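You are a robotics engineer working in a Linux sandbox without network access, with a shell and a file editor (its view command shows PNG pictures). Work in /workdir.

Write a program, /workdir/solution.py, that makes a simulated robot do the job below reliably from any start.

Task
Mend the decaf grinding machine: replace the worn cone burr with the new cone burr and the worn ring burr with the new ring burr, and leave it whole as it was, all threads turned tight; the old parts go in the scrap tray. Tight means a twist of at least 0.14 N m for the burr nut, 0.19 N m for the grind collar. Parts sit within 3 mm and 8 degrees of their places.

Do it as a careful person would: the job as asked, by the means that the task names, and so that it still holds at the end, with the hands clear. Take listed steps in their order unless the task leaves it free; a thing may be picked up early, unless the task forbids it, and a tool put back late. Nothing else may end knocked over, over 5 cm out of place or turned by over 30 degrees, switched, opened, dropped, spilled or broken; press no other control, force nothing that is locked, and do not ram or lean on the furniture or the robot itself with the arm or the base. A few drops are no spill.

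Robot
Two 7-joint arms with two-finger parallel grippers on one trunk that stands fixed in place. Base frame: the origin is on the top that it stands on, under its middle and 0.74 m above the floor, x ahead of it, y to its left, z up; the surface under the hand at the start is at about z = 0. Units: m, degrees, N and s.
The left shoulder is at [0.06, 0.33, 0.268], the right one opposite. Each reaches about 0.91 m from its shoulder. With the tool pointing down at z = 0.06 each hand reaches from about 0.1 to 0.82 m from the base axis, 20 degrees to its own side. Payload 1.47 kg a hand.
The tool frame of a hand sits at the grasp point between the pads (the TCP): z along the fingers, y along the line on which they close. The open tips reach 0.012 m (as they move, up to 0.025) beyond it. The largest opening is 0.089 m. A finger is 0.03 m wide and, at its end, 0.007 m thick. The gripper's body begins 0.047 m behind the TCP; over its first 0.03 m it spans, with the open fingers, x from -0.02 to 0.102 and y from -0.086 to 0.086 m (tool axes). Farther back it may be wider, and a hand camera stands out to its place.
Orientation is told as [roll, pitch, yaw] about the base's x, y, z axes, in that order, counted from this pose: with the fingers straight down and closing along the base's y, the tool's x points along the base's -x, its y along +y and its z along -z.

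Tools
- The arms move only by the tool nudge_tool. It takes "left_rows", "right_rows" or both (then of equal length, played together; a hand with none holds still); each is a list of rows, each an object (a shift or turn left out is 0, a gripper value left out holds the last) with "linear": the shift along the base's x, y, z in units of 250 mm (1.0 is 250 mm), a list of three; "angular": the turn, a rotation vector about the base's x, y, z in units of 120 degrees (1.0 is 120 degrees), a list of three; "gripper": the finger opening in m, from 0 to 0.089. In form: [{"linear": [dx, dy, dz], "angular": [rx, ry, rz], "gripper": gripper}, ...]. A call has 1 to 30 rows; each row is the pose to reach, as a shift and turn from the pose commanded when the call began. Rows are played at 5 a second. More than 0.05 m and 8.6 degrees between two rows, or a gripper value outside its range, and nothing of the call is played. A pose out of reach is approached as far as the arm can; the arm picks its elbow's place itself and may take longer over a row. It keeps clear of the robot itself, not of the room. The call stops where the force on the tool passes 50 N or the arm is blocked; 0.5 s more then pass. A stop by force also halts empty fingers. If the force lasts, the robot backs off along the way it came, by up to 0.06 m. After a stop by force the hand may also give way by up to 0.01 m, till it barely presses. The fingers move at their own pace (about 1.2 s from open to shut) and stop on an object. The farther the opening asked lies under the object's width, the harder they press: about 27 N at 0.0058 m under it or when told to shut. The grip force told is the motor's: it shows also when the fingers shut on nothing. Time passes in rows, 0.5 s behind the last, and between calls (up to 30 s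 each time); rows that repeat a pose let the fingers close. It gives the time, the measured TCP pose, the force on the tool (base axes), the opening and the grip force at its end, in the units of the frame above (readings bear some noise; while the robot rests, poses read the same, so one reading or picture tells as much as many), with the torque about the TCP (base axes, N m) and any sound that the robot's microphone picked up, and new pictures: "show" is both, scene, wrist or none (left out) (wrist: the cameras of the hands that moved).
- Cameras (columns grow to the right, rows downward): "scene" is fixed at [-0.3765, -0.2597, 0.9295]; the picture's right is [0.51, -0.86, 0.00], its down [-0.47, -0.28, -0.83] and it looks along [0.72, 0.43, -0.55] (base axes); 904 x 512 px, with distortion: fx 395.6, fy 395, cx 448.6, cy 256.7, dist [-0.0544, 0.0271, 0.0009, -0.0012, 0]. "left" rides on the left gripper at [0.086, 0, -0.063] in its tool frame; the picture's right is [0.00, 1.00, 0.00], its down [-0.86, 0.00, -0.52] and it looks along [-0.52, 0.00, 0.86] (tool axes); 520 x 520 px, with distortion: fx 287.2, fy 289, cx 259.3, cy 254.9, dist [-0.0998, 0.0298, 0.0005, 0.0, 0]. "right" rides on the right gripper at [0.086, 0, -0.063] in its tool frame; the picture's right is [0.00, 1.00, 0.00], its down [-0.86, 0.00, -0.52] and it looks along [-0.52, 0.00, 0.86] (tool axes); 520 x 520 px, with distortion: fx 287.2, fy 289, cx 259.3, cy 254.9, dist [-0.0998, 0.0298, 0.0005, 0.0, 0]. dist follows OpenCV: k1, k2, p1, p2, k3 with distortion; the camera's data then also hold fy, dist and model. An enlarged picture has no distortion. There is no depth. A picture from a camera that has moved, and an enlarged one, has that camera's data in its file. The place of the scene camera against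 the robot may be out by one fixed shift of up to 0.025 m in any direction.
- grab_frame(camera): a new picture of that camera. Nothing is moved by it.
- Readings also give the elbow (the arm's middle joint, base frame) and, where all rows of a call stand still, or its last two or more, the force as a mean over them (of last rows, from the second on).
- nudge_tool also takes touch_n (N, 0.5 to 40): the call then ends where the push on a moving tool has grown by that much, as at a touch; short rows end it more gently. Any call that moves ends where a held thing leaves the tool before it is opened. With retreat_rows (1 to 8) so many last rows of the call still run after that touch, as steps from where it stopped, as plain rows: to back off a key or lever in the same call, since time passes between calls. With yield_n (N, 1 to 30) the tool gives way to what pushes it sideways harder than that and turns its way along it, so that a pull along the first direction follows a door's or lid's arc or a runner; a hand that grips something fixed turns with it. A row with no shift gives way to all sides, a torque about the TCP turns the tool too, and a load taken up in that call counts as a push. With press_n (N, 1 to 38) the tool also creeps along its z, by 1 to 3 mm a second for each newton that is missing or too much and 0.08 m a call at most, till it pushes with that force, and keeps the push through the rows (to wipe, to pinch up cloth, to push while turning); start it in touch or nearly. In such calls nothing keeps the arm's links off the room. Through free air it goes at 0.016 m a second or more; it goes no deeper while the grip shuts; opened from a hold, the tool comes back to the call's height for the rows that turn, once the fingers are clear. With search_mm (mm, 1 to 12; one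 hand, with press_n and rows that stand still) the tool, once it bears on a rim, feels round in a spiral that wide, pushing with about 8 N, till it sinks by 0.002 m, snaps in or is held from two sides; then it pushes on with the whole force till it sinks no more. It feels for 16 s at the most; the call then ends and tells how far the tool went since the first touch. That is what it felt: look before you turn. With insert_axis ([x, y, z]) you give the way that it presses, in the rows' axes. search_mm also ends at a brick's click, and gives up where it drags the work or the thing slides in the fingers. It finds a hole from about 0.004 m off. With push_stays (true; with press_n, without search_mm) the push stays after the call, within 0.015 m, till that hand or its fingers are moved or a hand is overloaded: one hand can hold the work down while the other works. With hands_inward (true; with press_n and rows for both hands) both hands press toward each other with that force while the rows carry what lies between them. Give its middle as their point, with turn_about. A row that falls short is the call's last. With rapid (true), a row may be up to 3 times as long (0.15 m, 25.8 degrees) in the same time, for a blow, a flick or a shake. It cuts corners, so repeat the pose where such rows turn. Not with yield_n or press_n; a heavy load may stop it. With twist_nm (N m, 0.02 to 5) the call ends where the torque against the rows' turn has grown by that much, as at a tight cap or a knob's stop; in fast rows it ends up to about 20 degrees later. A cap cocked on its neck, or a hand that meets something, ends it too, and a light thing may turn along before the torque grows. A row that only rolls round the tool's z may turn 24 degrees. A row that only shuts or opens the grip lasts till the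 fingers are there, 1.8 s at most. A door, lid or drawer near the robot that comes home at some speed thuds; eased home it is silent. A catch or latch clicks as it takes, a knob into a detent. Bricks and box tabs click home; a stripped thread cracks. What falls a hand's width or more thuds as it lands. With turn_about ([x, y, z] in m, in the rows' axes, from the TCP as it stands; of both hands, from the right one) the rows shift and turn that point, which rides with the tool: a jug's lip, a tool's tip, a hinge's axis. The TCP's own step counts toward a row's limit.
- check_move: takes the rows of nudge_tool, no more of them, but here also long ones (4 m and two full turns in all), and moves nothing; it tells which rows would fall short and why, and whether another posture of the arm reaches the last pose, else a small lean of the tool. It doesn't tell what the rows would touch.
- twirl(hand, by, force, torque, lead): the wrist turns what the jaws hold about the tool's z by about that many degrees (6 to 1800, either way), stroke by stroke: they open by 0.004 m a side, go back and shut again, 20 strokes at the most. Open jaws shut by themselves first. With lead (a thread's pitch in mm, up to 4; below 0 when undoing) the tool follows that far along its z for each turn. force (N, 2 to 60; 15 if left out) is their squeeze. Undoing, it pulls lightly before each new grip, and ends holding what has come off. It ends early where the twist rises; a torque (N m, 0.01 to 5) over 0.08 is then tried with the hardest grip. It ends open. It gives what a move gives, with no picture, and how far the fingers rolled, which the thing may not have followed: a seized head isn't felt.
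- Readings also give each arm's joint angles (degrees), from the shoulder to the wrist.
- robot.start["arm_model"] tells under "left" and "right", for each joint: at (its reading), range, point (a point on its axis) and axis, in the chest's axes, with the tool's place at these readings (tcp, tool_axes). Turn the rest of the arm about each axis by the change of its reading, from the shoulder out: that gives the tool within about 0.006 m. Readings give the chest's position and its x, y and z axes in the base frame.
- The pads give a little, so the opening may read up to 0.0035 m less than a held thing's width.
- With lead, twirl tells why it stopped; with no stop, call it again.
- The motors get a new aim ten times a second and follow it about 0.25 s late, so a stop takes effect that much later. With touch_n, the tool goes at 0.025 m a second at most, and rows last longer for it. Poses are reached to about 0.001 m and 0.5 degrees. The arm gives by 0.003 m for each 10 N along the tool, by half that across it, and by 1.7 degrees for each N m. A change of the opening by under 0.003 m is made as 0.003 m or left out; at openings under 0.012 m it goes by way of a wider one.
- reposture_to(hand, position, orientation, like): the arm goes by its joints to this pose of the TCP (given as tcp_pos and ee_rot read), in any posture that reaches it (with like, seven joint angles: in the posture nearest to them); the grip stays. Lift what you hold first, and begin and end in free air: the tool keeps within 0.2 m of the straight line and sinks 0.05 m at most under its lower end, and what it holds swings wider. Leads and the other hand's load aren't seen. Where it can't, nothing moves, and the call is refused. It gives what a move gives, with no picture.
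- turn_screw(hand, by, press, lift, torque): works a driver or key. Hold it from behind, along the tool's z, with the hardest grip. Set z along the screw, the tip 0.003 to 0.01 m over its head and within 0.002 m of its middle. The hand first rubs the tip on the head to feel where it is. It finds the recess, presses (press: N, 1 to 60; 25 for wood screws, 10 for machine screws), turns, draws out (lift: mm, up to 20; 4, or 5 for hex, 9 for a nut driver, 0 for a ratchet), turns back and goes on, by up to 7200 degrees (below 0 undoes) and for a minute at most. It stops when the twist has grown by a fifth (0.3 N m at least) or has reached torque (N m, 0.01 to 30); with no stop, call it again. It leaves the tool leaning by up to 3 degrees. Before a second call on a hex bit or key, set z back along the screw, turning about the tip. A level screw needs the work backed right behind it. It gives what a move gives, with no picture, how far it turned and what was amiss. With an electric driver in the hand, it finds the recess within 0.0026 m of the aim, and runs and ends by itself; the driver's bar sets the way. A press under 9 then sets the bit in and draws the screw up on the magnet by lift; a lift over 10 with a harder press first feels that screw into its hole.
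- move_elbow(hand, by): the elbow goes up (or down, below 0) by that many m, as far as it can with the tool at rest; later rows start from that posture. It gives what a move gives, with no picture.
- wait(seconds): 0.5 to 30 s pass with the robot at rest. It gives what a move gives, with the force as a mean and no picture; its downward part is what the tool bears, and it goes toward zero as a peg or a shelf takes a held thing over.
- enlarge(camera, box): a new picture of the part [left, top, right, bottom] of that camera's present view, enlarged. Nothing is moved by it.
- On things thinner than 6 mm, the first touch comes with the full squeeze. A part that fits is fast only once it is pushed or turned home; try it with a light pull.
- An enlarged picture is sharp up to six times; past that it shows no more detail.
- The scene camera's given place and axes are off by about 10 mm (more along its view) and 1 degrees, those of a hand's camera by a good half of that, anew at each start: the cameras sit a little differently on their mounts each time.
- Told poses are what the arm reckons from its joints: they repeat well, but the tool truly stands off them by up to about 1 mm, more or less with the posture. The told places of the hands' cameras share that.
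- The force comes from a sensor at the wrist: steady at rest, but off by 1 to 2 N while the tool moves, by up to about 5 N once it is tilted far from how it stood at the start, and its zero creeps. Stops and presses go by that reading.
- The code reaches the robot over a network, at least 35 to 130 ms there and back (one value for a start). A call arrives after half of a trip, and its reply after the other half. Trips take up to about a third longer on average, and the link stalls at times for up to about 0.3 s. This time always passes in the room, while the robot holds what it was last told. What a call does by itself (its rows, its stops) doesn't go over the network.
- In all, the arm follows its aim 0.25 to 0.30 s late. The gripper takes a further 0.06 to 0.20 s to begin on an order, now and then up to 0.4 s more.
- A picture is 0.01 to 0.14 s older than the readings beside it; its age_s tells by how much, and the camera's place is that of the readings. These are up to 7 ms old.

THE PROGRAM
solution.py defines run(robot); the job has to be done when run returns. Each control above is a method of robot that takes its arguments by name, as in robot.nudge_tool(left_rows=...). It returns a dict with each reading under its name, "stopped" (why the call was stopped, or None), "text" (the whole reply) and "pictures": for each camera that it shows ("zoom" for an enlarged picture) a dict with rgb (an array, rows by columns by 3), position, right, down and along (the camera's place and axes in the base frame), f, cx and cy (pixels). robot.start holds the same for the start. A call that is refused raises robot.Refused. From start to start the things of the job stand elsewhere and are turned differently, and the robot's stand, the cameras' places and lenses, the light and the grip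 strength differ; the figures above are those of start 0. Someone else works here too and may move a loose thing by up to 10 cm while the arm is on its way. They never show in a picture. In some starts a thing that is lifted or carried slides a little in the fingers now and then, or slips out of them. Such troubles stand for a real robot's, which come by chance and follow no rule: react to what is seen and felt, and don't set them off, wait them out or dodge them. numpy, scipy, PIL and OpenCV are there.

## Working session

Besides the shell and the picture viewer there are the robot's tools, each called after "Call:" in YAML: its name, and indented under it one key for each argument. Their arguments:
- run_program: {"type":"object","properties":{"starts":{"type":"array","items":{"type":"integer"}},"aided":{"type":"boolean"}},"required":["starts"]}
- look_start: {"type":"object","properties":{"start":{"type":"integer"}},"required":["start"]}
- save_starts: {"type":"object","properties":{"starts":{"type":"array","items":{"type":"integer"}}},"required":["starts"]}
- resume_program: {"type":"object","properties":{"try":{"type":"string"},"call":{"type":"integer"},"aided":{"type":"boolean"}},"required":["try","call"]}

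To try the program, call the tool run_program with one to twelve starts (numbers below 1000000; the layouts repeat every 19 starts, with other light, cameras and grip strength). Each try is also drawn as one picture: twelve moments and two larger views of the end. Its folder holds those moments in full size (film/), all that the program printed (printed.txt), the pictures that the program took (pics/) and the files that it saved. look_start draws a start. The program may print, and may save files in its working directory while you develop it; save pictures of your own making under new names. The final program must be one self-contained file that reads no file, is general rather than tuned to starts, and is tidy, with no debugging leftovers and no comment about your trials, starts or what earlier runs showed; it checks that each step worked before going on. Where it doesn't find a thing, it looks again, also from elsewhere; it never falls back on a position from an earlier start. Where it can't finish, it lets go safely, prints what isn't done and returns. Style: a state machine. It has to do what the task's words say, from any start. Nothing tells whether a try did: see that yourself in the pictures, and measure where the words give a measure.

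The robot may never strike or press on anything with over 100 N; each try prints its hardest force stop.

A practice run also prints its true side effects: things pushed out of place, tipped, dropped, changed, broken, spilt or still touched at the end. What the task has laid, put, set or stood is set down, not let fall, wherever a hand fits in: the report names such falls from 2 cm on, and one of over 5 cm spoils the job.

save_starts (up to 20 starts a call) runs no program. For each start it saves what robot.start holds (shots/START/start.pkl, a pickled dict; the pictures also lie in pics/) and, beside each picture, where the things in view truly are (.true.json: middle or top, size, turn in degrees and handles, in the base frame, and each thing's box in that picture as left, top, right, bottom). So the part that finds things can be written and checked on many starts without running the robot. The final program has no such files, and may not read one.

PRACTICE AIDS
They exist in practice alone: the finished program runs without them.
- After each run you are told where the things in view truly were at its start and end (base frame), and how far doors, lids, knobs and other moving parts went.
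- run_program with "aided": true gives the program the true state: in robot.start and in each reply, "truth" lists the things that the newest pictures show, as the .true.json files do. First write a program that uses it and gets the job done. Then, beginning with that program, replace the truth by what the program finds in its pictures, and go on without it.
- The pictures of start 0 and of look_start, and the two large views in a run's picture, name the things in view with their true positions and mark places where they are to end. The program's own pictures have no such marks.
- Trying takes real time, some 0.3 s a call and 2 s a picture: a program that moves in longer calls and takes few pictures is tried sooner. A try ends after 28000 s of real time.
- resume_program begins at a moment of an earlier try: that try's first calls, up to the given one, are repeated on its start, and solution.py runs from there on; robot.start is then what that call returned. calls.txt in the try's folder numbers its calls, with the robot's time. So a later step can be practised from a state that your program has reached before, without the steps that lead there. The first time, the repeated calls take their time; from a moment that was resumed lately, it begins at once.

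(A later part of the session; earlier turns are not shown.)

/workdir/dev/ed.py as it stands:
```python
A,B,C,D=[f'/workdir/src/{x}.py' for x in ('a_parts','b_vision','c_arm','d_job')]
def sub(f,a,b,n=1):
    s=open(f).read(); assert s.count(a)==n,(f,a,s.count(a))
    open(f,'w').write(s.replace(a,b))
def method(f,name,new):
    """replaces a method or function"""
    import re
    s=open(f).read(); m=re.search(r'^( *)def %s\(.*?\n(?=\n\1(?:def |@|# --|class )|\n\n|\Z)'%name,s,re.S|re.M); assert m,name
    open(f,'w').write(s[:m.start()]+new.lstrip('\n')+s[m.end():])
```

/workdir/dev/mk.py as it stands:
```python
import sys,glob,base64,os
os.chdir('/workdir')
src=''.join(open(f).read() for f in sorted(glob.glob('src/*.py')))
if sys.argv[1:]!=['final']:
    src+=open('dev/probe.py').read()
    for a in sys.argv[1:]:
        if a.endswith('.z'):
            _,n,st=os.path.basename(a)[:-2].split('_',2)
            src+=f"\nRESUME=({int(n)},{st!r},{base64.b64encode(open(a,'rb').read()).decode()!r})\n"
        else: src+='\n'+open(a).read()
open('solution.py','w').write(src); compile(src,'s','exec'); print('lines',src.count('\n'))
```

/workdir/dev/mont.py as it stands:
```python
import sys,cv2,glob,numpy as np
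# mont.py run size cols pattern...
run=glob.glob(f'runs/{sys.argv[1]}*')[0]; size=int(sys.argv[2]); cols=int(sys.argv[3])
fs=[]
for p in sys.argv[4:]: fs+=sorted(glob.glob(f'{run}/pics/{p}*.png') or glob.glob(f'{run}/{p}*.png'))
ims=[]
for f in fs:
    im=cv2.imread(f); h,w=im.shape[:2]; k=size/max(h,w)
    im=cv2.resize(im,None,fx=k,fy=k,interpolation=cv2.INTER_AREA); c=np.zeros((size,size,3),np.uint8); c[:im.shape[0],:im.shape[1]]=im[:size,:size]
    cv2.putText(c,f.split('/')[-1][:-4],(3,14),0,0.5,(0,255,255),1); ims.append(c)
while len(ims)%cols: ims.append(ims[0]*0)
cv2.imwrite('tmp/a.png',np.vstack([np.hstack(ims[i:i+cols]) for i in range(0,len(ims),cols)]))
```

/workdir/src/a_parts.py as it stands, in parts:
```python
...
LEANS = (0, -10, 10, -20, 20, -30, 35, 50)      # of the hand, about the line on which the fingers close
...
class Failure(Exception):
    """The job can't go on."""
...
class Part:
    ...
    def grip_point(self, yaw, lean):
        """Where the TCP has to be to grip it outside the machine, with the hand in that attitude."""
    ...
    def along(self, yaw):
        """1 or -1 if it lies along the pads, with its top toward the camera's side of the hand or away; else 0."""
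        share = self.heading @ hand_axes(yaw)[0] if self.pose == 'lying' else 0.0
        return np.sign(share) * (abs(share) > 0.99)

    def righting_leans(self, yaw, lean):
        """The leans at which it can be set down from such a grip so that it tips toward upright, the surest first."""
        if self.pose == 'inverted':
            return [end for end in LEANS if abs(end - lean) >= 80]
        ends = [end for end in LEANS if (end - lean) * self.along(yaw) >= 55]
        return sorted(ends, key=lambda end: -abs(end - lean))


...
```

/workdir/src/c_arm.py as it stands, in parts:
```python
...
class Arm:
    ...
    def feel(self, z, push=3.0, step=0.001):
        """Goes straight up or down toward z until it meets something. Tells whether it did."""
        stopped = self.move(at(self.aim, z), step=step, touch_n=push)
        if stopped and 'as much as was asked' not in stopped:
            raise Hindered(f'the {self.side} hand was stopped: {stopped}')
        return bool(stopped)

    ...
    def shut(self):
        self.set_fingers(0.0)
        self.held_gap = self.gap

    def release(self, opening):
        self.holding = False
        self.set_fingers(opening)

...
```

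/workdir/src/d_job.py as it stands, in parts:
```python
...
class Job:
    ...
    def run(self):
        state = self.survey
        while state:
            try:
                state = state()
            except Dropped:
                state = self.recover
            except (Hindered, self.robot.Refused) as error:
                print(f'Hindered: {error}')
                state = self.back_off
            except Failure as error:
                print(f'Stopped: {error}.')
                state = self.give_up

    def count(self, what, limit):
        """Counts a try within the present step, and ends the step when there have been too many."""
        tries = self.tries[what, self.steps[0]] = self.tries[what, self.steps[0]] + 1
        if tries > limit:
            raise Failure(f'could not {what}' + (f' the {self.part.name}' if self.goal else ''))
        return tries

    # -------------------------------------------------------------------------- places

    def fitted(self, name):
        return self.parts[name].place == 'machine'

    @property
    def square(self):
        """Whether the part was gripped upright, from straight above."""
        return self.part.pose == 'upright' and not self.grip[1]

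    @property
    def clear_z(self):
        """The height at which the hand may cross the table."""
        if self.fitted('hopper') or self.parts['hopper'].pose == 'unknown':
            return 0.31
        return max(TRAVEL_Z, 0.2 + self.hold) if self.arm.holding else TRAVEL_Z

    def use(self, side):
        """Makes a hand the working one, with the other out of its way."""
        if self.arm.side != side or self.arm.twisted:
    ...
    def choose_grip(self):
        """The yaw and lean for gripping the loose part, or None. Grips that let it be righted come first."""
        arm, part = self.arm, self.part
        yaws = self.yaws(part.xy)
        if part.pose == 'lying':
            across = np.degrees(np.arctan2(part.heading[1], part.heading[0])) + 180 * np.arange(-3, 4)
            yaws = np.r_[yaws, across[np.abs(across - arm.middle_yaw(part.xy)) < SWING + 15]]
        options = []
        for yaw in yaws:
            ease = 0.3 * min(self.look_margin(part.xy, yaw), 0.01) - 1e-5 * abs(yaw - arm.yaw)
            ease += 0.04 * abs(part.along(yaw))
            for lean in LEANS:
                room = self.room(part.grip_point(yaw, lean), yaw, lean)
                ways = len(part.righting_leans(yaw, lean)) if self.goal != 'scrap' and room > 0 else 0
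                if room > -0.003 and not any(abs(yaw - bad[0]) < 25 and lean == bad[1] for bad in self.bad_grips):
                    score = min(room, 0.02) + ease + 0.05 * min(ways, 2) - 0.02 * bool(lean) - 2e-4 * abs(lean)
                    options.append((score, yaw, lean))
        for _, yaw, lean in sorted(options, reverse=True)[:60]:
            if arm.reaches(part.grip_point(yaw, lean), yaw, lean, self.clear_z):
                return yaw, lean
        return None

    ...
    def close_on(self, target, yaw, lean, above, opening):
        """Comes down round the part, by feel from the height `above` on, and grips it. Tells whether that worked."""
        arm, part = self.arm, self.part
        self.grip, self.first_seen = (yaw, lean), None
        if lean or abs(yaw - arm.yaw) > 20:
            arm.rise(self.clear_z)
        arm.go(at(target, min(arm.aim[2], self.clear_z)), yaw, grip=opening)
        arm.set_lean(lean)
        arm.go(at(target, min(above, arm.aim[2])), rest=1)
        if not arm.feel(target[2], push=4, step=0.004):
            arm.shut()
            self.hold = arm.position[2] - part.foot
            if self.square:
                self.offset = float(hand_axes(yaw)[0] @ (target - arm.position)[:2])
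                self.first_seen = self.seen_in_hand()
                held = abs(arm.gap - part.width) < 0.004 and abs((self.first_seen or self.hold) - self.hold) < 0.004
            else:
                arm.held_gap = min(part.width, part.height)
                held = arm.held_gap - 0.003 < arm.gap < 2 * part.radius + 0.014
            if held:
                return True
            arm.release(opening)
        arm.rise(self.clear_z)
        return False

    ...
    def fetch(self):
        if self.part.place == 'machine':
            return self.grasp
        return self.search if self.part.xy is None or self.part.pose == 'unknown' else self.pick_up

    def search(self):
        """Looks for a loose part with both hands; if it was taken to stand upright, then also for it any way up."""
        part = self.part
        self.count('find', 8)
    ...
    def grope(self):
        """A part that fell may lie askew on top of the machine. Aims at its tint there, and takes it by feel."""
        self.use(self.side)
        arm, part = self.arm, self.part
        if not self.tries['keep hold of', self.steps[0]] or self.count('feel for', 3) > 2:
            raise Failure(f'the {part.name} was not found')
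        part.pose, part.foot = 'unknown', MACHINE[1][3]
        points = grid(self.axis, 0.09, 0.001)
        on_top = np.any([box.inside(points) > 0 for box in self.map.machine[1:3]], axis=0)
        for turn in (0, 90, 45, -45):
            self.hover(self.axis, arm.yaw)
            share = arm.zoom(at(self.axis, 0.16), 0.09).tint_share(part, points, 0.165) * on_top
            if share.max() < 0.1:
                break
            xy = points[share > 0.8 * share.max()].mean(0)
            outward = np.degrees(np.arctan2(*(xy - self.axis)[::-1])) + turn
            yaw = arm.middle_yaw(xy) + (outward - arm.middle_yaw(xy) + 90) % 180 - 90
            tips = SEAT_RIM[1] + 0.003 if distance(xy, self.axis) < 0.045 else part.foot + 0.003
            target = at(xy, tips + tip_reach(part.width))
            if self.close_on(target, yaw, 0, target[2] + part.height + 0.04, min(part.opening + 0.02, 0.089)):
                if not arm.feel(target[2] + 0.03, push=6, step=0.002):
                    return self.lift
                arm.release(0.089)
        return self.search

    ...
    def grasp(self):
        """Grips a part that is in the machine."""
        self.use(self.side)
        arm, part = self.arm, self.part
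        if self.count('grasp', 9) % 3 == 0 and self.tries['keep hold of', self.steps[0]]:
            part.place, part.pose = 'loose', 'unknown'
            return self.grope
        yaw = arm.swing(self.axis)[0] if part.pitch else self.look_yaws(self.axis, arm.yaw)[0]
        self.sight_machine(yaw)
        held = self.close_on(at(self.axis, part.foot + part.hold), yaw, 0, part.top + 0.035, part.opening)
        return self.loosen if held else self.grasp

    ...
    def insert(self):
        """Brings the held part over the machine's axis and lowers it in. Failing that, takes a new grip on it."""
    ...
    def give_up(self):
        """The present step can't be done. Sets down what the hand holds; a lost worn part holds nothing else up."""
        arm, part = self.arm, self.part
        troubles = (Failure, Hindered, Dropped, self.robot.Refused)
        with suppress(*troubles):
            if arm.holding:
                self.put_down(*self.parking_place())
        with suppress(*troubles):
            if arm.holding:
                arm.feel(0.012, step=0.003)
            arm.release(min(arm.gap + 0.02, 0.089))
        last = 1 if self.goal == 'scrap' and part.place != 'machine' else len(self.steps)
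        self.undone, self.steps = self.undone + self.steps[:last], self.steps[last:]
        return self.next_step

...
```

```bash
cd /workdir && python3 dev/sum.py 035 | cut -c1-900; grep -n -B14 -A3 'passed its limit' runs/035_start37/log.txt | cut -c1-220 | head -40
```

```text
##### 035_start36

  INJECT worn ring burr scrap 259.9,80.7,227.4 DROP recover@143 grasp@150 
  NATURAL DROP recover@259 search@260 [T upright tilt 0] pick_up@268 (yaw -103 lean 0 room 14) [T upright tilt 0] lift@278 set_down@280 [T upright tilt 0] pick_up@297 (yaw 93 lean 0 room 16) [T upright tilt 0] lift@307 insert@309 let_go@318 
  END 800.3 []
##### 035_start37

  INJECT worn ring burr scrap 291.6,-105.9,250.0 DROP recover@151 search@152 [T lying tilt 90] pick_up@159 (yaw -258 lean 0 room -3) !! Hindered the right hand was stopped: stopped in row 8 (right hand): the force on the to back_off@164 pick_up@166 (yaw -272 lean -10 room 10) lift@173 set_down@174 [T lying tilt 90] grasp@191 
  INJECT new cone burr machine 304.9,439.1,117.1 DROP recover@294 search@295 [T upright tilt 0] pick_up@303 (yaw 92 lean 0 room 14) [T upright tilt 0] lift@313 insert@315 let_go@324 
  INJECT burr nut machine 287.1,266.4,219.8 DROP recover@342 search@343 [T upright tilt 0] pick_up@350 (yaw -125 lean 0 room 24) [T upright tilt 0] lift@360 insert@362 screw@370 let_go@411 
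  END 827.1 []
##### 035_start39

  INJECT grind collar loose 240.3,195.6,245.7 DROP recover@130 grasp@138 
  INJECT burr nut machine 127.2,-40.7,174.5 DROP recover@391 search@392 [T lying tilt 88] pick_up@401 (yaw -100 lean -30 room -1) lift@408 set_down@409 [T lying tilt 88] pick_up@429 (yaw -201 lean 35 room 8) search@436 [T lying tilt 88] pick_up@444 (yaw -201 lean 0 room 6) lift@450 set_down@451 [T lying tilt 88] pick_up@467 (yaw -275 lean -20 room 12) lift@474 set_down@475 [T upright tilt 0] pick_up@493 (yaw -78 lean 0 room 10) [T upright tilt 0] lift@503 insert@505 screw@513 let_go@569 
  INJECT new ring burr machine 301.2,440.4,91.1 DROP recover@587 search@588 [T upright tilt 0] pick_up@596 (yaw 92 lean 0 room 5) [T upright tilt 0] lift@606 insert@608 let_go@616 
  INJECT grind collar machine 300.3,-7.8,199.6 DROP recover@634 search@635 [T upright tilt 0] pick_up@643 (yaw -260 lean 0 room 10) [T upright tilt 0] lift@653 insert@655 screw@663 let_go@696 
  END 1158.5 []
##### 035_start40

  INJECT worn cone burr scrap 217.5,133.5,246.3 DROP recover@232 grasp@239 
  INJECT burr nut machine 239.8,-187.5,80.4 DROP recover@304 search@305 [T upright tilt 0] pick_up@313 (yaw -254 lean 0 room 13) [T upright tilt 0] lift@323 insert@325 screw@336 let_go@380 
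  END 804.8 []
##### 035_start41

  INJECT worn ring burr scrap 246.0,53.2,250.0 DROP recover@161 search@162 [T upright tilt 0] pick_up@170 (yaw -244 lean 0 room 3) [T upright tilt 0] lift@180 set_down@182 [T upright tilt 0] grasp@197 
  INJECT burr nut loose 250.7,58.3,250.0 DROP recover@268 search@269 [F unknown tilt 180 at 201.0,-590.0,-732.0] grope@387 search@391 [F unknown tilt 180 at 201.0,-590.0,-732.0] grope@530 search@534 [F unknown tilt 180 at 201.0,-590.0,-732.0] grope@658 !! Failure the burr nut was not found give_up@660 finish@661 
  END 764.9 [('burr nut', 'right', 'loose'), ('worn cone burr', 'right', 'scrap'), ('new cone burr', 'left', 'machine'), ('burr nut', 'right', 'machine'), ('new ring burr', 'left', 'machine'), ('grind c
##### 035_start42

  INJECT worn ring burr scrap 264.5,-64.3,250.0 DROP recover@147 search@148 [T upright tilt 0] pick_up@155 (yaw 1 lean 0 room 3) [T upright tilt 0] lift@165 set_down@167 [T upright tilt 0] grasp@182 
  INJECT worn cone burr scrap 237.6,76.1,250.0 DROP recover@268 grasp@275 
  END 953.7 []
266-   * find_outline ('259.1,-97.5', 20)
267-  #157 check_move r 
268-  #158 222s mv r  p=226.9,-28.1,251.0 r=0.1,0.5,117.8 F=-0.4,0.2,-0.2 Tz=0.01 g=72.0 J=26,-29,30,137,15,70,110 
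269-  #159 enlarge r 
270-   * find_outline ('264.1,-100.5', 20)
271-   * find_rim None
272-   * find_rim None
273-   * sight_part True 264.1,-100.5 foot 0.0 lying [true 264.0,-99.0,24.0 tilt 90]
274-== pick_up worn ring burr (after call 159, 222s)
275-  #160 check_move r 
276-   * choose_grip yaw -258 lean 0 room -3
277-  #161 224s mv r  p=264.1,-100.5,250.7 r=0.1,0.2,102.5 F=-0.2,0.1,-0.1 Tz=0.0 g=72.0 J=20,-36,23,143,14,72,112 
278-  #162 225s mv r  p=264.0,-100.3,200.9 r=0.1,0.3,102.6 F=-0.4,-0.2,-0.4 Tz=0.0 g=72.0 J=20,-34,26,149,16,63,112 
279-  #163 232s mv r {'touch_n': 4} p=264.1,-100.2,81.4 r=0.1,0.3,102.6 F=-0.1,0.1,-0.4 Tz=0.01 g=72.0 J=18,-18,33,160,16,37,114 
280:  #164 234s mv r {'touch_n': 4} p=263.8,-100.1,57.5 r=-0.2,-0.4,102.8 F=-0.4,0.1,0.6 Tz=0.03 g=72.0 J=17,-13,35,162,15,30,114 stopped in row 8 (right hand): the force on the tool passed its limit at 50 N (the reading
281:!! Hindered the right hand was stopped: stopped in row 8 (right hand): the force on the tool passed its limit at 50 N (the readings are from after the stop); the commanded pose is now the measured one
282:PRINT Hindered: the right hand was stopped: stopped in row 8 (right hand): the force on the tool passed its limit at 50 N (the readings are from after the stop); the commanded pose is now the measured one
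283-== back_off worn ring burr (after call 164, 234s)
284-  #165 235s mv r  p=263.9,-99.8,57.8 r=-0.3,-0.1,102.9 F=-0.2,-0.3,0.6 Tz=0.02 g=72.0 J=16,-13,35,162,15,30,115 
285-  #166 236s mv r  p=263.9,-100.1,250.0 r=0.2,0.3,102.8 F=-0.8,-0.2,-0.7 Tz=0.0 g=72.0 J=18,-37,25,143,15,72,111 
```

```bash
cd /workdir && python3 - <<'E'
import sys; sys.path.insert(0,'dev')
from ed import *
sub(D,"""            ease += 0.04 * abs(part.along(yaw))
            for lean in LEANS:
                room = self.room(part.grip_point(yaw, lean), yaw, lean)
                ways = len(part.righting_leans(yaw, lean)) if self.goal != 'scrap' and room > 0 else 0
                if room > -0.003 and not any(abs(yaw - bad[0]) < 25 and lean == bad[1] for bad in self.bad_grips):
                    score = min(room, 0.02) + ease + 0.05 * min(ways, 2) - 0.02 * bool(lean) - 2e-4 * abs(lean)
                    options.append((score, yaw, lean))
""","""            ease += (0.01 if self.goal == 'scrap' else 0.04) * abs(part.along(yaw))
            for lean in LEANS:
                room = self.room(part.grip_point(yaw, lean), yaw, lean)
                ways = len(part.righting_leans(yaw, lean)) if self.goal != 'scrap' and room > 0 else 0
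                if room > -0.003 and not any(abs(yaw - bad[0]) < 25 and lean == bad[1] for bad in self.bad_grips):
                    score = min(room, 0.02) + ease + 0.05 * min(ways, 2) - 0.02 * bool(lean) - 2e-4 * abs(lean)
                    options.append((score - 0.03 * (room < 0), yaw, lean))
""")
sub(D,"""        if not arm.feel(target[2], push=4, step=0.004):
            arm.shut()""","""        tight = part.place != 'machine' and self.room(target, yaw, lean) < 0.003
        if not arm.feel(target[2], push=4, step=0.002 if tight else 0.004):
            arm.shut()""")
sub(D,"except (Hindered, self.robot.Refused) as error:","except (Hindered, self.robot.Refused, ValueError) as error:")
sub(D,"""    @property
    def clear_z(self):""","""    @property
    def fell(self):
        \"\"\"Whether the part has slipped out of the fingers in this step.\"\"\"
        return self.tries['keep hold of', self.steps[0]] > 0

    @property
    def clear_z(self):""")
sub(D,"""            return self.search
        return self.grope
""","""            return self.search
        if not self.fell:
            raise Failure(f'the {part.name} was not found')
        return self.grope
""")
sub(D,"""        if not self.tries['keep hold of', self.steps[0]] or self.count('feel for', 3) > 2:
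            raise Failure(f'the {part.name} was not found')
""","""        self.count('get back', 3)
""")
sub(D,"% 3 == 0 and self.tries['keep hold of', self.steps[0]]:","% 3 == 0 and self.fell:")
sub(D,"""                arm.feel(0.012, step=0.003)
            arm.release(min(arm.gap + 0.02, 0.089))
""","""                arm.feel(0.012, step=0.003)
        with suppress(*troubles):
            arm.release(min(arm.gap + 0.02, 0.089))
""")
E
python3 dev/mk.py; grep -n 'INJECT\|!!' runs/022_start13/log.txt | head -3; tail -1 runs/022_start13/log.txt | grep -o "'dose hopper': {[^}]*}\|'hopper lid': {[^}]*}"
```

```text
lines 1538
87:!! Dropped 
89:!! Failure the hopper was dropped
```

Call:
run_program:
  starts: [43,44,45,46,47,48,49,50,51,52]
  aided: true

```text
start 43: the program ran to its end; ended at 46 s after 36 calls; force stops 0; side effects: none; picture: runs/036_start43/film.png
truly, at the start (base frame, m): decaf grinder middle [0.249, -0.013, 0.087], turned -103.0 degrees; new cone burr middle [0.301, 0.308, 0.018], turned -90.0 degrees; new ring burr middle [0.301, 0.24, 0.017], turned -90.0 degrees; dose hopper middle [0.271, -0.017, 0.197], turned -103.0 degrees; hopper lid middle [0.271, -0.017, 0.233], turned -103.0 degrees; catch cup middle [0.206, -0.003, 0.042], turned -103.0 degrees; grind collar middle [0.271, -0.017, 0.161], turned -103.0 degrees; burr scrap tray top [0.302, -0.333, 0.006], turned -124.0 degrees; burr change leaflet middle [0.599, -0.283, 0.293], turned -90.0 degrees; spares tray middle [0.301, 0.27, 0.008], turned -90.0 degrees
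truly, at the end (base frame, m): decaf grinder middle [0.249, -0.013, 0.087], turned -103.0 degrees; new cone burr middle [0.301, 0.308, 0.018], turned -90.0 degrees; new ring burr middle [0.301, 0.24, 0.017], turned -90.0 degrees; dose hopper middle [0.271, -0.017, 0.197], turned -103.0 degrees; hopper lid middle [0.271, -0.017, 0.233], turned -103.0 degrees; catch cup middle [0.206, -0.003, 0.042], turned -103.0 degrees; grind collar middle [0.271, -0.017, 0.161], turned -103.0 degrees; burr scrap tray top [0.302, -0.333, 0.006], turned -124.0 degrees; orange t-shirt middle [0.313, 0.504, 0.036], its own corners (two of the hem, then the upper outer ends) [[0.258, 0.422, 0.006], [0.249, 0.588, 0.013], [0.286, 0.555, 0.015], [0.309, 0.473, 0.005]], the middle of its top edge [0.322, 0.564, 0.009], 19% lying open; laundry basket middle [0.306, 0.498, 0.023], turned -90.0 degrees; red napkin middle [0.264, -0.633, 0.018], its own corners [[0.197, -0.549, 0.005], [0.176, -0.71, 0.005], [0.356, -0.693, 0.005], [0.324, -0.549, 0.005]], 33% lying open; linen basket middle [0.266, -0.635, 0.018], turned -90.0 degrees; burr change leaflet middle [0.599, -0.283, 0.293], turned -90.0 degrees
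Stopped: could not find the grinder.
Not done: take the hopper off
Not done: take the grind collar off
Not done: put the worn ring burr in the scrap tray
Not done: take the burr nut off
Not done: put the worn cone burr in the scrap tray
Not done: fit the new cone burr
Not done: fit the burr nut
Not done: fit the new ring burr
Not done: fit the grind collar
Not done: fit the hopper

start 44: the program ran to its end; ended at 755 s after 458 calls; force stops 0; side effects: none; picture: runs/036_start44/film.png
truly, at the start (base frame, m): decaf grinder middle [0.155, 0.068, 0.087], turned -81.0 degrees; new cone burr middle [0.301, 0.408, 0.018], turned -90.0 degrees; new ring burr middle [0.301, 0.34, 0.017], turned -90.0 degrees; dose hopper middle [0.177, 0.071, 0.197], turned -81.0 degrees; hopper lid middle [0.177, 0.071, 0.233], turned -81.0 degrees; catch cup middle [0.111, 0.061, 0.042], turned -81.0 degrees; grind collar middle [0.177, 0.071, 0.161], turned -81.0 degrees; burr scrap tray top [0.303, -0.281, 0.006], turned -79.0 degrees; burr change leaflet middle [0.56, -0.141, 0.293], turned -87.0 degrees; spares tray middle [0.301, 0.37, 0.008], turned -90.0 degrees
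truly, at the end (base frame, m): decaf grinder middle [0.155, 0.068, 0.087], turned -81.0 degrees; new cone burr middle [0.177, 0.071, 0.152], turned -89.0 degrees; new ring burr middle [0.176, 0.072, 0.151], turned -102.0 degrees; dose hopper middle [0.177, 0.071, 0.197], turned 23.0 degrees; hopper lid middle [0.176, 0.071, 0.233], turned 23.0 degrees; catch cup middle [0.111, 0.061, 0.042], turned -81.0 degrees; burr nut middle [0.177, 0.071, 0.172], turned -60.0 degrees; grind collar middle [0.177, 0.071, 0.161], turned 58.0 degrees; worn cone burr middle [0.291, -0.245, 0.018], turned 33.0 degrees; worn ring burr middle [0.307, -0.3, 0.017], turned -109.0 degrees; burr scrap tray top [0.303, -0.281, 0.006], turned -79.0 degrees; orange t-shirt middle [0.313, 0.604, 0.036], its own corners (two of the hem, then the upper outer ends) [[0.258, 0.522, 0.006], [0.25, 0.688, 0.013], [0.287, 0.655, 0.015], [0.309, 0.573, 0.005]], the middle of its top edge [0.322, 0.664, 0.009], 19% lying open; red napkin middle [0.264, -0.533, 0.018], its own corners [[0.197, -0.45, 0.005], [0.176, -0.61, 0.005], [0.356, -0.594, 0.005], [0.324, -0.449, 0.005]], 33% lying open; linen basket middle [0.266, -0.535, 0.018], turned -90.0 degrees; laundry basket middle [0.306, 0.598, 0.023], turned -90.0 degrees; spares tray middle [0.301, 0.37, 0.008], turned -90.0 degrees
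The grinder has its new burrs and is whole again.

start 45: the program ran to its end; ended at 1174 s after 668 calls; force stops 0; side effects: burr cone worn was dropped, not set down; picture: runs/036_start45/film.png
truly, at the start (base frame, m): decaf grinder middle [0.264, 0.095, 0.087], turned -106.0 degrees; new cone burr middle [0.251, 0.358, 0.018], turned -90.0 degrees; new ring burr middle [0.251, 0.29, 0.017], turned -90.0 degrees; dose hopper middle [0.285, 0.089, 0.197], turned -106.0 degrees; hopper lid middle [0.285, 0.089, 0.233], turned -106.0 degrees; catch cup middle [0.222, 0.107, 0.042], turned -106.0 degrees; grind collar middle [0.285, 0.089, 0.161], turned -106.0 degrees; burr scrap tray top [0.255, -0.374, 0.006], turned -98.0 degrees; burr change leaflet middle [0.543, -0.126, 0.293], turned -90.0 degrees
truly, at the end (base frame, m): decaf grinder middle [0.264, 0.095, 0.087], turned -106.0 degrees; new cone burr middle [0.285, 0.089, 0.152], turned -90.0 degrees; new ring burr middle [0.286, 0.089, 0.151], turned -84.0 degrees; dose hopper middle [0.285, 0.088, 0.197], turned 53.0 degrees; hopper lid middle [0.285, 0.088, 0.233], turned 53.0 degrees; catch cup middle [0.222, 0.107, 0.042], turned -106.0 degrees; burr nut middle [0.285, 0.089, 0.172], turned -86.0 degrees; grind collar middle [0.285, 0.089, 0.161], turned -87.0 degrees; worn cone burr middle [0.282, -0.327, 0.019], turned 23.0 degrees; worn ring burr middle [0.232, -0.374, 0.017], turned 34.0 degrees; burr scrap tray top [0.269, -0.394, 0.006], turned -68.0 degrees; orange t-shirt middle [0.263, 0.554, 0.036], its own corners (two of the hem, then the upper outer ends) [[0.208, 0.472, 0.006], [0.199, 0.638, 0.013], [0.236, 0.605, 0.015], [0.259, 0.523, 0.005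]], the middle of its top edge [0.272, 0.614, 0.009], 19% lying open; red napkin middle [0.214, -0.583, 0.018], its own corners [[0.147, -0.499, 0.005], [0.126, -0.66, 0.005], [0.306, -0.643, 0.005], [0.274, -0.499, 0.005]], 33% lying open; laundry basket middle [0.256, 0.548, 0.023], turned -90.0 degrees; linen basket middle [0.216, -0.585, 0.018], turned -90.0 degrees; scrap tray middle [0.269, -0.394, 0.013], turned -68.0 degrees
Hindered: the right hand was stopped: out of reach
The worn cone burr has slipped out of the fingers.
The worn cone burr has slipped out of the fingers.
Stopped: could not find the worn cone burr.
Not done: put the worn cone burr in the scrap tray

start 46: the program ran to its end; ended at 957 s after 562 calls; force stops 0; side effects: none; picture: runs/036_start46/film.png
truly, at the start (base frame, m): decaf grinder middle [0.191, -0.056, 0.087], turned -73.0 degrees; new cone burr middle [0.304, 0.391, 0.018], turned -93.0 degrees; new ring burr middle [0.3, 0.324, 0.017], turned -93.0 degrees; dose hopper middle [0.212, -0.05, 0.197], turned -73.0 degrees; hopper lid middle [0.212, -0.05, 0.233], turned -73.0 degrees; catch cup middle [0.148, -0.069, 0.042], turned -73.0 degrees; grind collar middle [0.212, -0.05, 0.161], turned -73.0 degrees; burr scrap tray top [0.301, -0.348, 0.006], turned -96.0 degrees; burr change leaflet middle [0.573, -0.099, 0.293], turned -96.0 degrees
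truly, at the end (base frame, m): decaf grinder middle [0.191, -0.057, 0.087], turned -73.0 degrees; new cone burr middle [0.212, -0.05, 0.152], turned -91.0 degrees; new ring burr middle [0.212, -0.05, 0.151], turned -89.0 degrees; dose hopper middle [0.211, -0.051, 0.197], turned -9.0 degrees; hopper lid middle [0.211, -0.051, 0.233], turned -9.0 degrees; catch cup middle [0.149, -0.069, 0.042], turned -73.0 degrees; burr nut middle [0.212, -0.05, 0.172], turned -64.0 degrees; grind collar middle [0.212, -0.05, 0.161], turned -110.0 degrees; worn cone burr middle [0.289, -0.385, 0.018], turned -69.0 degrees; worn ring burr middle [0.306, -0.329, 0.017], turned 140.0 degrees; burr scrap tray top [0.301, -0.348, 0.006], turned -96.0 degrees; orange t-shirt middle [0.313, 0.604, 0.036], its own corners (two of the hem, then the upper outer ends) [[0.258, 0.522, 0.006], [0.249, 0.688, 0.013], [0.286, 0.655, 0.015], [0.309, 0.573, 0.005]], the middle of its top edge [0.322, 0.664, 0.009], 19% lying open; red napkin middle [0.264, -0.533, 0.018], its own corners [[0.197, -0.449, 0.005], [0.176, -0.61, 0.005], [0.356, -0.593, 0.005], [0.324, -0.449, 0.005]], 33% lying open; linen basket middle [0.266, -0.535, 0.018], turned -90.0 degrees; laundry basket middle [0.306, 0.598, 0.023], turned -90.0 degrees; scrap tray middle [0.301, -0.348, 0.013], turned -96.0 degrees
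The burr nut has slipped out of the fingers.
The burr nut has slipped out of the fingers.
The burr nut has slipped out of the fingers.
The burr nut has slipped out of the fingers.
The grinder has its new burrs and is whole again.

start 47: the program ran to its end; ended at 770 s after 451 calls; force stops 0; side effects: none; picture: runs/036_start47/film.png
truly, at the start (base frame, m): decaf grinder middle [0.207, -0.002, 0.087], turned -105.0 degrees; new cone burr middle [0.304, 0.46, 0.018], turned -91.0 degrees; new ring burr middle [0.303, 0.392, 0.017], turned -91.0 degrees; dose hopper middle [0.228, -0.007, 0.197], turned -105.0 degrees; hopper lid middle [0.228, -0.007, 0.233], turned -105.0 degrees; catch cup middle [0.165, 0.009, 0.042], turned -105.0 degrees; grind collar middle [0.228, -0.007, 0.161], turned -105.0 degrees; burr scrap tray top [0.304, -0.222, 0.006], turned -82.0 degrees; burr change leaflet middle [0.563, -0.127, 0.293], turned -88.0 degrees
truly, at the end (base frame, m): decaf grinder middle [0.207, -0.002, 0.087], turned -105.0 degrees; new cone burr middle [0.229, -0.008, 0.152], turned -85.0 degrees; new ring burr middle [0.229, -0.008, 0.151], turned -99.0 degrees; dose hopper middle [0.229, -0.008, 0.197], turned -25.0 degrees; hopper lid middle [0.228, -0.008, 0.233], turned -25.0 degrees; catch cup middle [0.165, 0.009, 0.042], turned -105.0 degrees; burr nut middle [0.229, -0.008, 0.172], turned -53.0 degrees; grind collar middle [0.229, -0.008, 0.161], turned -64.0 degrees; worn cone burr middle [0.293, -0.187, 0.018], turned 98.0 degrees; worn ring burr middle [0.308, -0.242, 0.017], turned -45.0 degrees; burr scrap tray top [0.304, -0.222, 0.006], turned -82.0 degrees; red napkin middle [0.264, -0.483, 0.018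], its own corners [[0.197, -0.399, 0.005], [0.176, -0.56, 0.005], [0.356, -0.543, 0.005], [0.324, -0.399, 0.005]], 33% lying open; orange t-shirt middle [0.313, 0.654, 0.036], its own corners (two of the hem, then the upper outer ends) [[0.258, 0.572, 0.006], [0.249, 0.738, 0.013], [0.286, 0.705, 0.015], [0.309, 0.623, 0.005]], the middle of its top edge [0.322, 0.714, 0.009], 19% lying open; linen basket middle [0.266, -0.485, 0.018], turned -90.0 degrees; spares tray middle [0.303, 0.422, 0.008], turned -91.0 degrees; laundry basket middle [0.306, 0.648, 0.023], turned -90.0 degrees
The grinder has its new burrs and is whole again.

start 48: the program ran to its end; ended at 809 s after 480 calls; force stops 0; side effects: none; picture: runs/036_start48/film.png
truly, at the start (base frame, m): decaf grinder middle [0.218, -0.076, 0.087], turned -124.0 degrees; new cone burr middle [0.251, 0.358, 0.018], turned -90.0 degrees; new ring burr middle [0.251, 0.29, 0.017], turned -90.0 degrees; dose hopper middle [0.236, -0.088, 0.197], turned -124.0 degrees; hopper lid middle [0.236, -0.088, 0.233], turned -124.0 degrees; catch cup middle [0.181, -0.051, 0.042], turned -124.0 degrees; grind collar middle [0.236, -0.088, 0.161], turned -124.0 degrees; burr scrap tray top [0.255, -0.376, 0.006], turned -97.0 degrees; burr change leaflet middle [0.548, -0.092, 0.293], turned -93.0 degrees; scrap tray middle [0.255, -0.376, 0.013], turned -97.0 degrees
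truly, at the end (base frame, m): decaf grinder middle [0.218, -0.076, 0.087], turned -124.0 degrees; new cone burr middle [0.236, -0.088, 0.152], turned -96.0 degrees; new ring burr middle [0.235, -0.088, 0.151], turned -103.0 degrees; dose hopper middle [0.235, -0.088, 0.197], turned -50.0 degrees; hopper lid middle [0.235, -0.088, 0.233], turned -50.0 degrees; catch cup middle [0.181, -0.051, 0.042], turned -124.0 degrees; burr nut middle [0.236, -0.088, 0.172], turned -156.0 degrees; grind collar middle [0.236, -0.088, 0.161], turned -80.0 degrees; worn cone burr middle [0.259, -0.412, 0.018], turned 67.0 degrees; worn ring burr middle [0.258, -0.352, 0.017], turned 103.0 degrees; burr scrap tray top [0.255, -0.376, 0.006], turned -97.0 degrees; orange t-shirt middle [0.263, 0.554, 0.036], its own corners (two of the hem, then the upper outer ends) [[0.208, 0.472, 0.006], [0.199, 0.638, 0.013], [0.236, 0.605, 0.015], [0.259, 0.523, 0.005]], the middle of its top edge [0.272, 0.614, 0.009], 19% lying open; red napkin middle [0.214, -0.583, 0.018], its own corners [[0.147, -0.499, 0.005], [0.126, -0.66, 0.005], [0.306, -0.643, 0.005], [0.274, -0.499, 0.005]], 33% lying open; laundry basket middle [0.256, 0.548, 0.023], turned -90.0 degrees; linen basket middle [0.216, -0.585, 0.018], turned -90.0 degrees; scrap tray middle [0.255, -0.376, 0.013], turned -97.0 degrees
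Hindered: the right hand was stopped: out of reach
Hindered: the right hand was stopped: out of reach
The grinder has its new burrs and is whole again.

start 49: the program ran to its end; ended at 923 s after 581 calls; force stops 0; side effects: none; picture: runs/036_start49/film.png
truly, at the start (base frame, m): decaf grinder middle [0.131, 0.134, 0.087], turned -111.0 degrees; new cone burr middle [0.301, 0.408, 0.018], turned -90.0 degrees; new ring burr middle [0.301, 0.34, 0.017], turned -90.0 degrees; dose hopper middle [0.151, 0.126, 0.197], turned -111.0 degrees; hopper lid middle [0.151, 0.126, 0.233], turned -111.0 degrees; catch cup middle [0.09, 0.15, 0.042], turned -111.0 degrees; grind collar middle [0.151, 0.126, 0.161], turned -111.0 degrees; burr scrap tray top [0.301, -0.287, 0.006], turned -95.0 degrees; burr change leaflet middle [0.598, -0.107, 0.293], turned -89.0 degrees; cupping bowl middle [0.78, 0.01, 0.191], turned -90.0 degrees
truly, at the end (base frame, m): decaf grinder middle [0.13, 0.133, 0.087], turned -111.0 degrees; new cone burr middle [0.151, 0.126, 0.152], turned -146.0 degrees; new ring burr middle [0.151, 0.126, 0.151], turned -102.0 degrees; dose hopper middle [0.151, 0.125, 0.197], turned -43.0 degrees; hopper lid middle [0.151, 0.125, 0.233], turned -43.0 degrees; catch cup middle [0.09, 0.149, 0.042], turned -111.0 degrees; burr nut middle [0.151, 0.125, 0.172], turned 13.0 degrees; grind collar middle [0.151, 0.125, 0.161], turned -69.0 degrees; worn cone burr middle [0.312, -0.25, 0.018], turned -44.0 degrees; worn ring burr middle [0.296, -0.307, 0.017], turned -13.0 degrees; burr scrap tray top [0.301, -0.287, 0.006], turned -95.0 degrees; orange t-shirt middle [0.313, 0.604, 0.036], its own corners (two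 of the hem, then the upper outer ends) [[0.258, 0.522, 0.006], [0.249, 0.688, 0.013], [0.286, 0.655, 0.015], [0.309, 0.573, 0.005]], the middle of its top edge [0.322, 0.664, 0.009], 19% lying open; red napkin middle [0.264, -0.533, 0.018], its own corners [[0.197, -0.449, 0.005], [0.176, -0.61, 0.005], [0.356, -0.593, 0.005], [0.324, -0.449, 0.005]], 33% lying open; linen basket middle [0.266, -0.535, 0.018], turned -90.0 degrees; laundry basket middle [0.306, 0.598, 0.023], turned -90.0 degrees; spares tray middle [0.301, 0.37, 0.008], turned -90.0 degrees
The grinder has its new burrs and is whole again.

start 50: the program ran to its end; ended at 880 s after 533 calls; force stops 0; side effects: none; picture: runs/036_start50/film.png
truly, at the start (base frame, m): decaf grinder middle [0.283, 0.23, 0.087], turned -87.0 degrees; new cone burr middle [0.301, 0.458, 0.018], turned -90.0 degrees; new ring burr middle [0.301, 0.39, 0.017], turned -90.0 degrees; dose hopper middle [0.305, 0.231, 0.197], turned -87.0 degrees; hopper lid middle [0.305, 0.23, 0.233], turned -87.0 degrees; catch cup middle [0.239, 0.228, 0.042], turned -87.0 degrees; grind collar middle [0.305, 0.231, 0.161], turned -87.0 degrees; burr scrap tray top [0.304, -0.224, 0.006], turned -96.0 degrees; scrap tray middle [0.304, -0.224, 0.013], turned -96.0 degrees; red napkin middle [0.264, -0.483, 0.018], its own corners [[0.197, -0.4, 0.005], [0.176, -0.56, 0.005], [0.356, -0.544, 0.005], [0.324, -0.399, 0.005]], 33% lying open; spares tray middle [0.301, 0.42, 0.008], turned -90.0 degrees; orange t-shirt middle [0.313, 0.654, 0.036], its own corners (two of the hem, then the upper outer ends) [[0.258, 0.572, 0.006], [0.25, 0.738, 0.013], [0.287, 0.705, 0.015], [0.309, 0.623, 0.005]],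 the middle of its top edge [0.322, 0.714, 0.009], 19% lying open; linen basket middle [0.266, -0.485, 0.018], turned -90.0 degrees; burr change leaflet middle [0.572, 0.007, 0.293], turned -94.0 degrees; laundry basket middle [0.306, 0.648, 0.023], turned -90.0 degrees
truly, at the end (base frame, m): decaf grinder middle [0.283, 0.23, 0.087], turned -87.0 degrees; new cone burr middle [0.305, 0.231, 0.152], turned -84.0 degrees; new ring burr middle [0.305, 0.231, 0.151], turned -84.0 degrees; dose hopper middle [0.305, 0.231, 0.197], turned -23.0 degrees; hopper lid middle [0.305, 0.231, 0.233], turned -23.0 degrees; catch cup middle [0.239, 0.228, 0.042], turned -87.0 degrees; burr nut middle [0.305, 0.231, 0.172], turned -5.0 degrees; grind collar middle [0.305, 0.231, 0.161], turned -51.0 degrees; worn cone burr middle [0.295, -0.261, 0.018], turned -11.0 degrees; worn ring burr middle [0.314, -0.206, 0.017], turned -25.0 degrees; burr scrap tray top [0.309, -0.226, 0.006], turned -100.0 degrees; red napkin middle [0.264, -0.483, 0.018], its own corners [[0.197, -0.4, 0.005], [0.176, -0.56, 0.005], [0.356, -0.544, 0.005], [0.324, -0.399, 0.005]], 33% lying open; orange t-shirt middle [0.313, 0.654, 0.036], its own corners (two of the hem, then the upper outer ends) [[0.258, 0.572, 0.006], [0.25, 0.738, 0.013], [0.287, 0.705, 0.015], [0.309, 0.623, 0.005]], the middle of its top edge [0.322, 0.714, 0.009], 19% lying open; linen basket middle [0.266, -0.485, 0.018], turned -90.0 degrees; spares tray middle [0.301, 0.42, 0.008], turned -90.0 degrees; laundry basket middle [0.306, 0.648, 0.023], turned -90.0 degrees
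The burr nut has slipped out of the fingers.
The grinder has its new burrs and is whole again.

start 51: the program ran to its end; ended at 766 s after 458 calls; force stops 0; side effects: none; picture: runs/036_start51/film.png
truly, at the start (base frame, m): decaf grinder middle [0.149, -0.046, 0.087], turned -95.0 degrees; new cone burr middle [0.301, 0.408, 0.018], turned -90.0 degrees; new ring burr middle [0.301, 0.34, 0.017], turned -90.0 degrees; dose hopper middle [0.171, -0.048, 0.197], turned -95.0 degrees; hopper lid middle [0.171, -0.048, 0.233], turned -95.0 degrees; catch cup middle [0.105, -0.042, 0.042], turned -95.0 degrees; grind collar middle [0.171, -0.048, 0.161], turned -95.0 degrees; burr scrap tray top [0.301, -0.31, 0.006], turned -90.0 degrees; burr change leaflet middle [0.553, -0.123, 0.293], turned -89.0 degrees; scrap tray middle [0.301, -0.31, 0.013], turned -90.0 degrees
truly, at the end (base frame, m): decaf grinder middle [0.149, -0.046, 0.087], turned -95.0 degrees; new cone burr middle [0.171, -0.048, 0.152], turned -84.0 degrees; new ring burr middle [0.171, -0.048, 0.151], turned -110.0 degrees; dose hopper middle [0.17, -0.048, 0.197], turned 1.0 degrees; hopper lid middle [0.171, -0.048, 0.233], turned 1.0 degrees; catch cup middle [0.105, -0.042, 0.042], turned -95.0 degrees; burr nut middle [0.171, -0.048, 0.172], turned -55.0 degrees; grind collar middle [0.171, -0.048, 0.161], turned -44.0 degrees; worn cone burr middle [0.285, -0.274, 0.018], turned -102.0 degrees; worn ring burr middle [0.302, -0.329, 0.017], turned 42.0 degrees; burr scrap tray top [0.301, -0.31, 0.006], turned -90.0 degrees; orange t-shirt middle [0.313, 0.604, 0.036], its own corners (two of the hem, then the upper outer ends) [[0.258, 0.522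, 0.006], [0.249, 0.688, 0.013], [0.286, 0.655, 0.015], [0.309, 0.573, 0.005]], the middle of its top edge [0.322, 0.664, 0.009], 19% lying open; red napkin middle [0.264, -0.533, 0.018], its own corners [[0.197, -0.449, 0.005], [0.176, -0.61, 0.005], [0.356, -0.593, 0.005], [0.324, -0.449, 0.005]], 33% lying open; linen basket middle [0.266, -0.535, 0.018], turned -90.0 degrees; laundry basket middle [0.306, 0.598, 0.023], turned -90.0 degrees; spares tray middle [0.301, 0.37, 0.008], turned -90.0 degrees
The grinder has its new burrs and is whole again.

start 52: the program ran to its end; ended at 734 s after 444 calls; force stops 0; side effects: none; picture: runs/036_start52/film.png
truly, at the start (base frame, m): decaf grinder middle [0.2, 0.039, 0.087], turned -140.0 degrees; new cone burr middle [0.253, 0.36, 0.018], turned -90.0 degrees; new ring burr middle [0.253, 0.292, 0.017], turned -90.0 degrees; dose hopper middle [0.214, 0.022, 0.197], turned -140.0 degrees; hopper lid middle [0.214, 0.022, 0.233], turned -140.0 degrees; catch cup middle [0.171, 0.073, 0.042], turned -140.0 degrees; grind collar middle [0.214, 0.022, 0.161], turned -140.0 degrees; burr scrap tray top [0.255, -0.323, 0.006], turned -91.0 degrees; burr change leaflet middle [0.523, -0.245, 0.293], turned -92.0 degrees; scrap tray middle [0.255, -0.323, 0.013], turned -91.0 degrees
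truly, at the end (base frame, m): decaf grinder middle [0.2, 0.039, 0.087], turned -140.0 degrees; new cone burr middle [0.214, 0.022, 0.152], turned -93.0 degrees; new ring burr middle [0.214, 0.022, 0.151], turned -100.0 degrees; dose hopper middle [0.214, 0.022, 0.197], turned 129.0 degrees; hopper lid middle [0.214, 0.023, 0.233], turned 129.0 degrees; catch cup middle [0.172, 0.073, 0.042], turned -140.0 degrees; burr nut middle [0.214, 0.022, 0.172], turned -140.0 degrees; grind collar middle [0.214, 0.022, 0.161], turned -89.0 degrees; worn cone burr middle [0.266, -0.36, 0.018], turned 158.0 degrees; worn ring burr middle [0.254, -0.3, 0.017], turned -145.0 degrees; burr scrap tray top [0.255, -0.323, 0.006], turned -91.0 degrees; orange t-shirt middle [0.263, 0.554, 0.036], its own corners (two of the hem, then the upper outer ends) [[0.208, 0.472, 0.006], [0.199, 0.638, 0.013], [0.236, 0.605, 0.015], [0.259, 0.523, 0.005]], the middle of its top edge [0.272, 0.614, 0.009], 19% lying open; red napkin middle [0.214, -0.583, 0.018], its own corners [[0.147, -0.499, 0.005], [0.126, -0.66, 0.005], [0.306, -0.643, 0.005], [0.274, -0.499, 0.005]], 33% lying open; laundry basket middle [0.256, 0.548, 0.023], turned -90.0 degrees; burr change leaflet middle [0.523, -0.245, 0.293], turned -92.0 degrees; linen basket middle [0.216, -0.585, 0.018], turned -90.0 degrees
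The grinder has its new burrs and is whole again.
```

```bash
cd /workdir && head -16 runs/036_start43/log.txt | cut -c1-170; python3 dev/mont.py 036_start43 420 3 000_l 000_r 003 006 008 ; python3 dev/sum.py 036 | cut -c1-1300
```

```text
== survey  (after call 0, 0s)
  #1 5s mv l  p=259.6,520.6,420.3 r=0.0,0.1,-180.0 F=-0.1,0.0,-0.7 Tz=-0.01 g=88.8 J=-10,-39,-19,116,-12,101,-28 
  #2 grab_frame l 
  #3 11s mv r  p=259.7,-520.4,420.1 r=-0.1,0.0,-180.0 F=0.0,-0.1,0.2 Tz=0.0 g=88.8 J=4,-42,-26,115,-18,103,-20 
  #4 grab_frame r 
  #5 13s mv l  p=279.8,170.0,479.8 r=-0.2,0.0,180.0 F=-0.1,-0.2,0.0 Tz=0.0 g=88.8 J=-7,-36,23,102,14,111,17 
  #6 grab_frame l 
  #7 15s mv l  p=259.9,-20.6,480.9 r=-0.3,0.0,180.0 F=0.2,-0.3,0.1 Tz=0.0 g=88.8 J=-14,-16,58,82,14,107,48 
  #8 grab_frame l 
  #9 18s mv l  p=200.1,300.1,479.5 r=-0.1,0.1,179.9 F=-0.4,-0.1,0.3 Tz=0.0 g=88.8 J=0,-52,4,112,3,119,4 
  #10 grab_frame l 
  #11 20s mv l  p=260.2,520.3,419.4 r=0.1,-0.1,179.9 F=0.0,0.0,-0.7 Tz=-0.01 g=88.8 J=2,-42,-25,116,-17,103,-21 
== survey  (after call 11, 20s)
  #12 20s mv l  p=260.0,519.8,419.8 r=-0.1,0.1,179.9 F=-0.3,-0.2,-0.1 Tz=-0.01 g=88.8 J=2,-42,-25,116,-17,103,-21 
  #13 grab_frame l 
  #14 21s mv r  p=259.9,-520.2,419.8 r=-0.1,-0.1,-179.8 F=0.1,0.0,0.1 Tz=0.0 g=88.8 J=4,-42,-26,116,-18,103,-20 
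##### 036_start43
!! Failure could not find the grinder give_up@33 finish@34 
  END 45.5 [('hopper', 'right', 'loose'), ('grind collar', 'right', 'loose'), ('worn ring burr', 'right', 'scrap'), ('burr nut', 'right', 'loose'), ('worn cone burr', 'right', 'scrap'), ('new cone burr'
##### 036_start44

  END 755.2 []
##### 036_start45
!! Hindered the right hand was stopped: out of reach back_off@154 lift@154 set_down@156 [T upright tilt 0] grasp@172 
  NATURAL DROP recover@257 search@258 [T upright tilt 0] pick_up@266 (yaw -51 lean 0 room 4) [T upright tilt 0] pick_up@275 (yaw -51 lean 10 room 0) [T upright tilt 0] pick_up@288 (yaw -65 lean -10 room 0) [T upright tilt 0] pick_up@302 (yaw -79 lean -20 room 1) [T upright tilt 0] pick_up@316 (yaw -79 lean -30 room 2) [T upright tilt 0] pick_up@330 (yaw -261 lean 20 room 0) [T upright tilt 0] lift@344 
  NATURAL DROP recover@345 search@346 [T lying tilt 103] pick_up@354 (yaw -305 lean -10 room 1) search@362 [T lying tilt 103] pick_up@370 (yaw -306 lean 0 room -1) search@377 [T lying tilt 103] pick_up@384 (yaw -320 lean 10 room -1) search@392 [T lying tilt 103] pick_up@400 (yaw -291 lean -20 room -1) search@408 [T lying tilt 103] pick_up@416 (yaw -277 lean 50 room 0) search@424 [T lying tilt 103] pick_up@432 (yaw -319 lean 20 room -1) search@440 [T lying tilt 103] pick_up@448 (yaw -291 lean -30 room -1) search@456 !! Failure could not find the worn cone burr give_up@456 pick_up@459 (yaw 91 lean 0 room 4) [T upright tilt 0] lift@469 insert@471 let_go@480 
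  END 1174.2 [('worn cone burr', 'right', 'scrap')]
##### 036_start46

  NATURAL DROP recover@284 search@285 [T upright tilt 0] pick_up@293 (yaw -141 lean 0 room 20) [T upright tilt 0] lift@303 
  NATURAL DROP recover@304 search@305 [T lying tilt 88] pick_up@313 (yaw -140 lean 0 room 21) lift@319 
  NATURAL DROP recover@320 search@321 [T lying tilt 88] pick_up@329 (yaw -56 lean 0 room 3) lift@336 set_down@337 
  NATURAL DROP recover@345 search@346 [T inverted tilt 180] pick_up@355 (yaw 38 lean -30 room 6) lift@362 set_down@363 [T upright tilt 0] pick_up@382 (yaw -233 lean 0 room 3) [T upright tilt 0] pick_up@391 (yaw -275 lean 0 room 3) [T upright tilt 0] lift@403 insert@405 screw@414 let_go@454 
  END 956.5 []
##### 036_start47

  END 769.7 []
##### 036_start48
!! Hindered the right hand was stopped: out of reach back_off@154 lift@154 set_down@156 !! Hindered the right hand was stopped: out of reach back_off@164 lift@164 set_down@166 [T upright tilt 0] grasp@181 
  END 808.8 []
##### 036_start49

  END 922.9 []
##### 036_start50

  NATURAL DROP recover@294 search@295 [T lying tilt 88] pick_up@314 (yaw -263 lean 0 room 4) lift@320 set_down@321 [T lying tilt 88] pick_up@338 (yaw -120 lean -20 room 4) lift@345 set_down@346 [T upright tilt 0] pick_up@364 (yaw -27 lean 0 room 34) [T upright tilt 0] lift@374 insert@376 screw@384 let_go@424 
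  END 880.2 []
##### 036_start51

  END 765.9 []
##### 036_start52

  END 733.6 []
```

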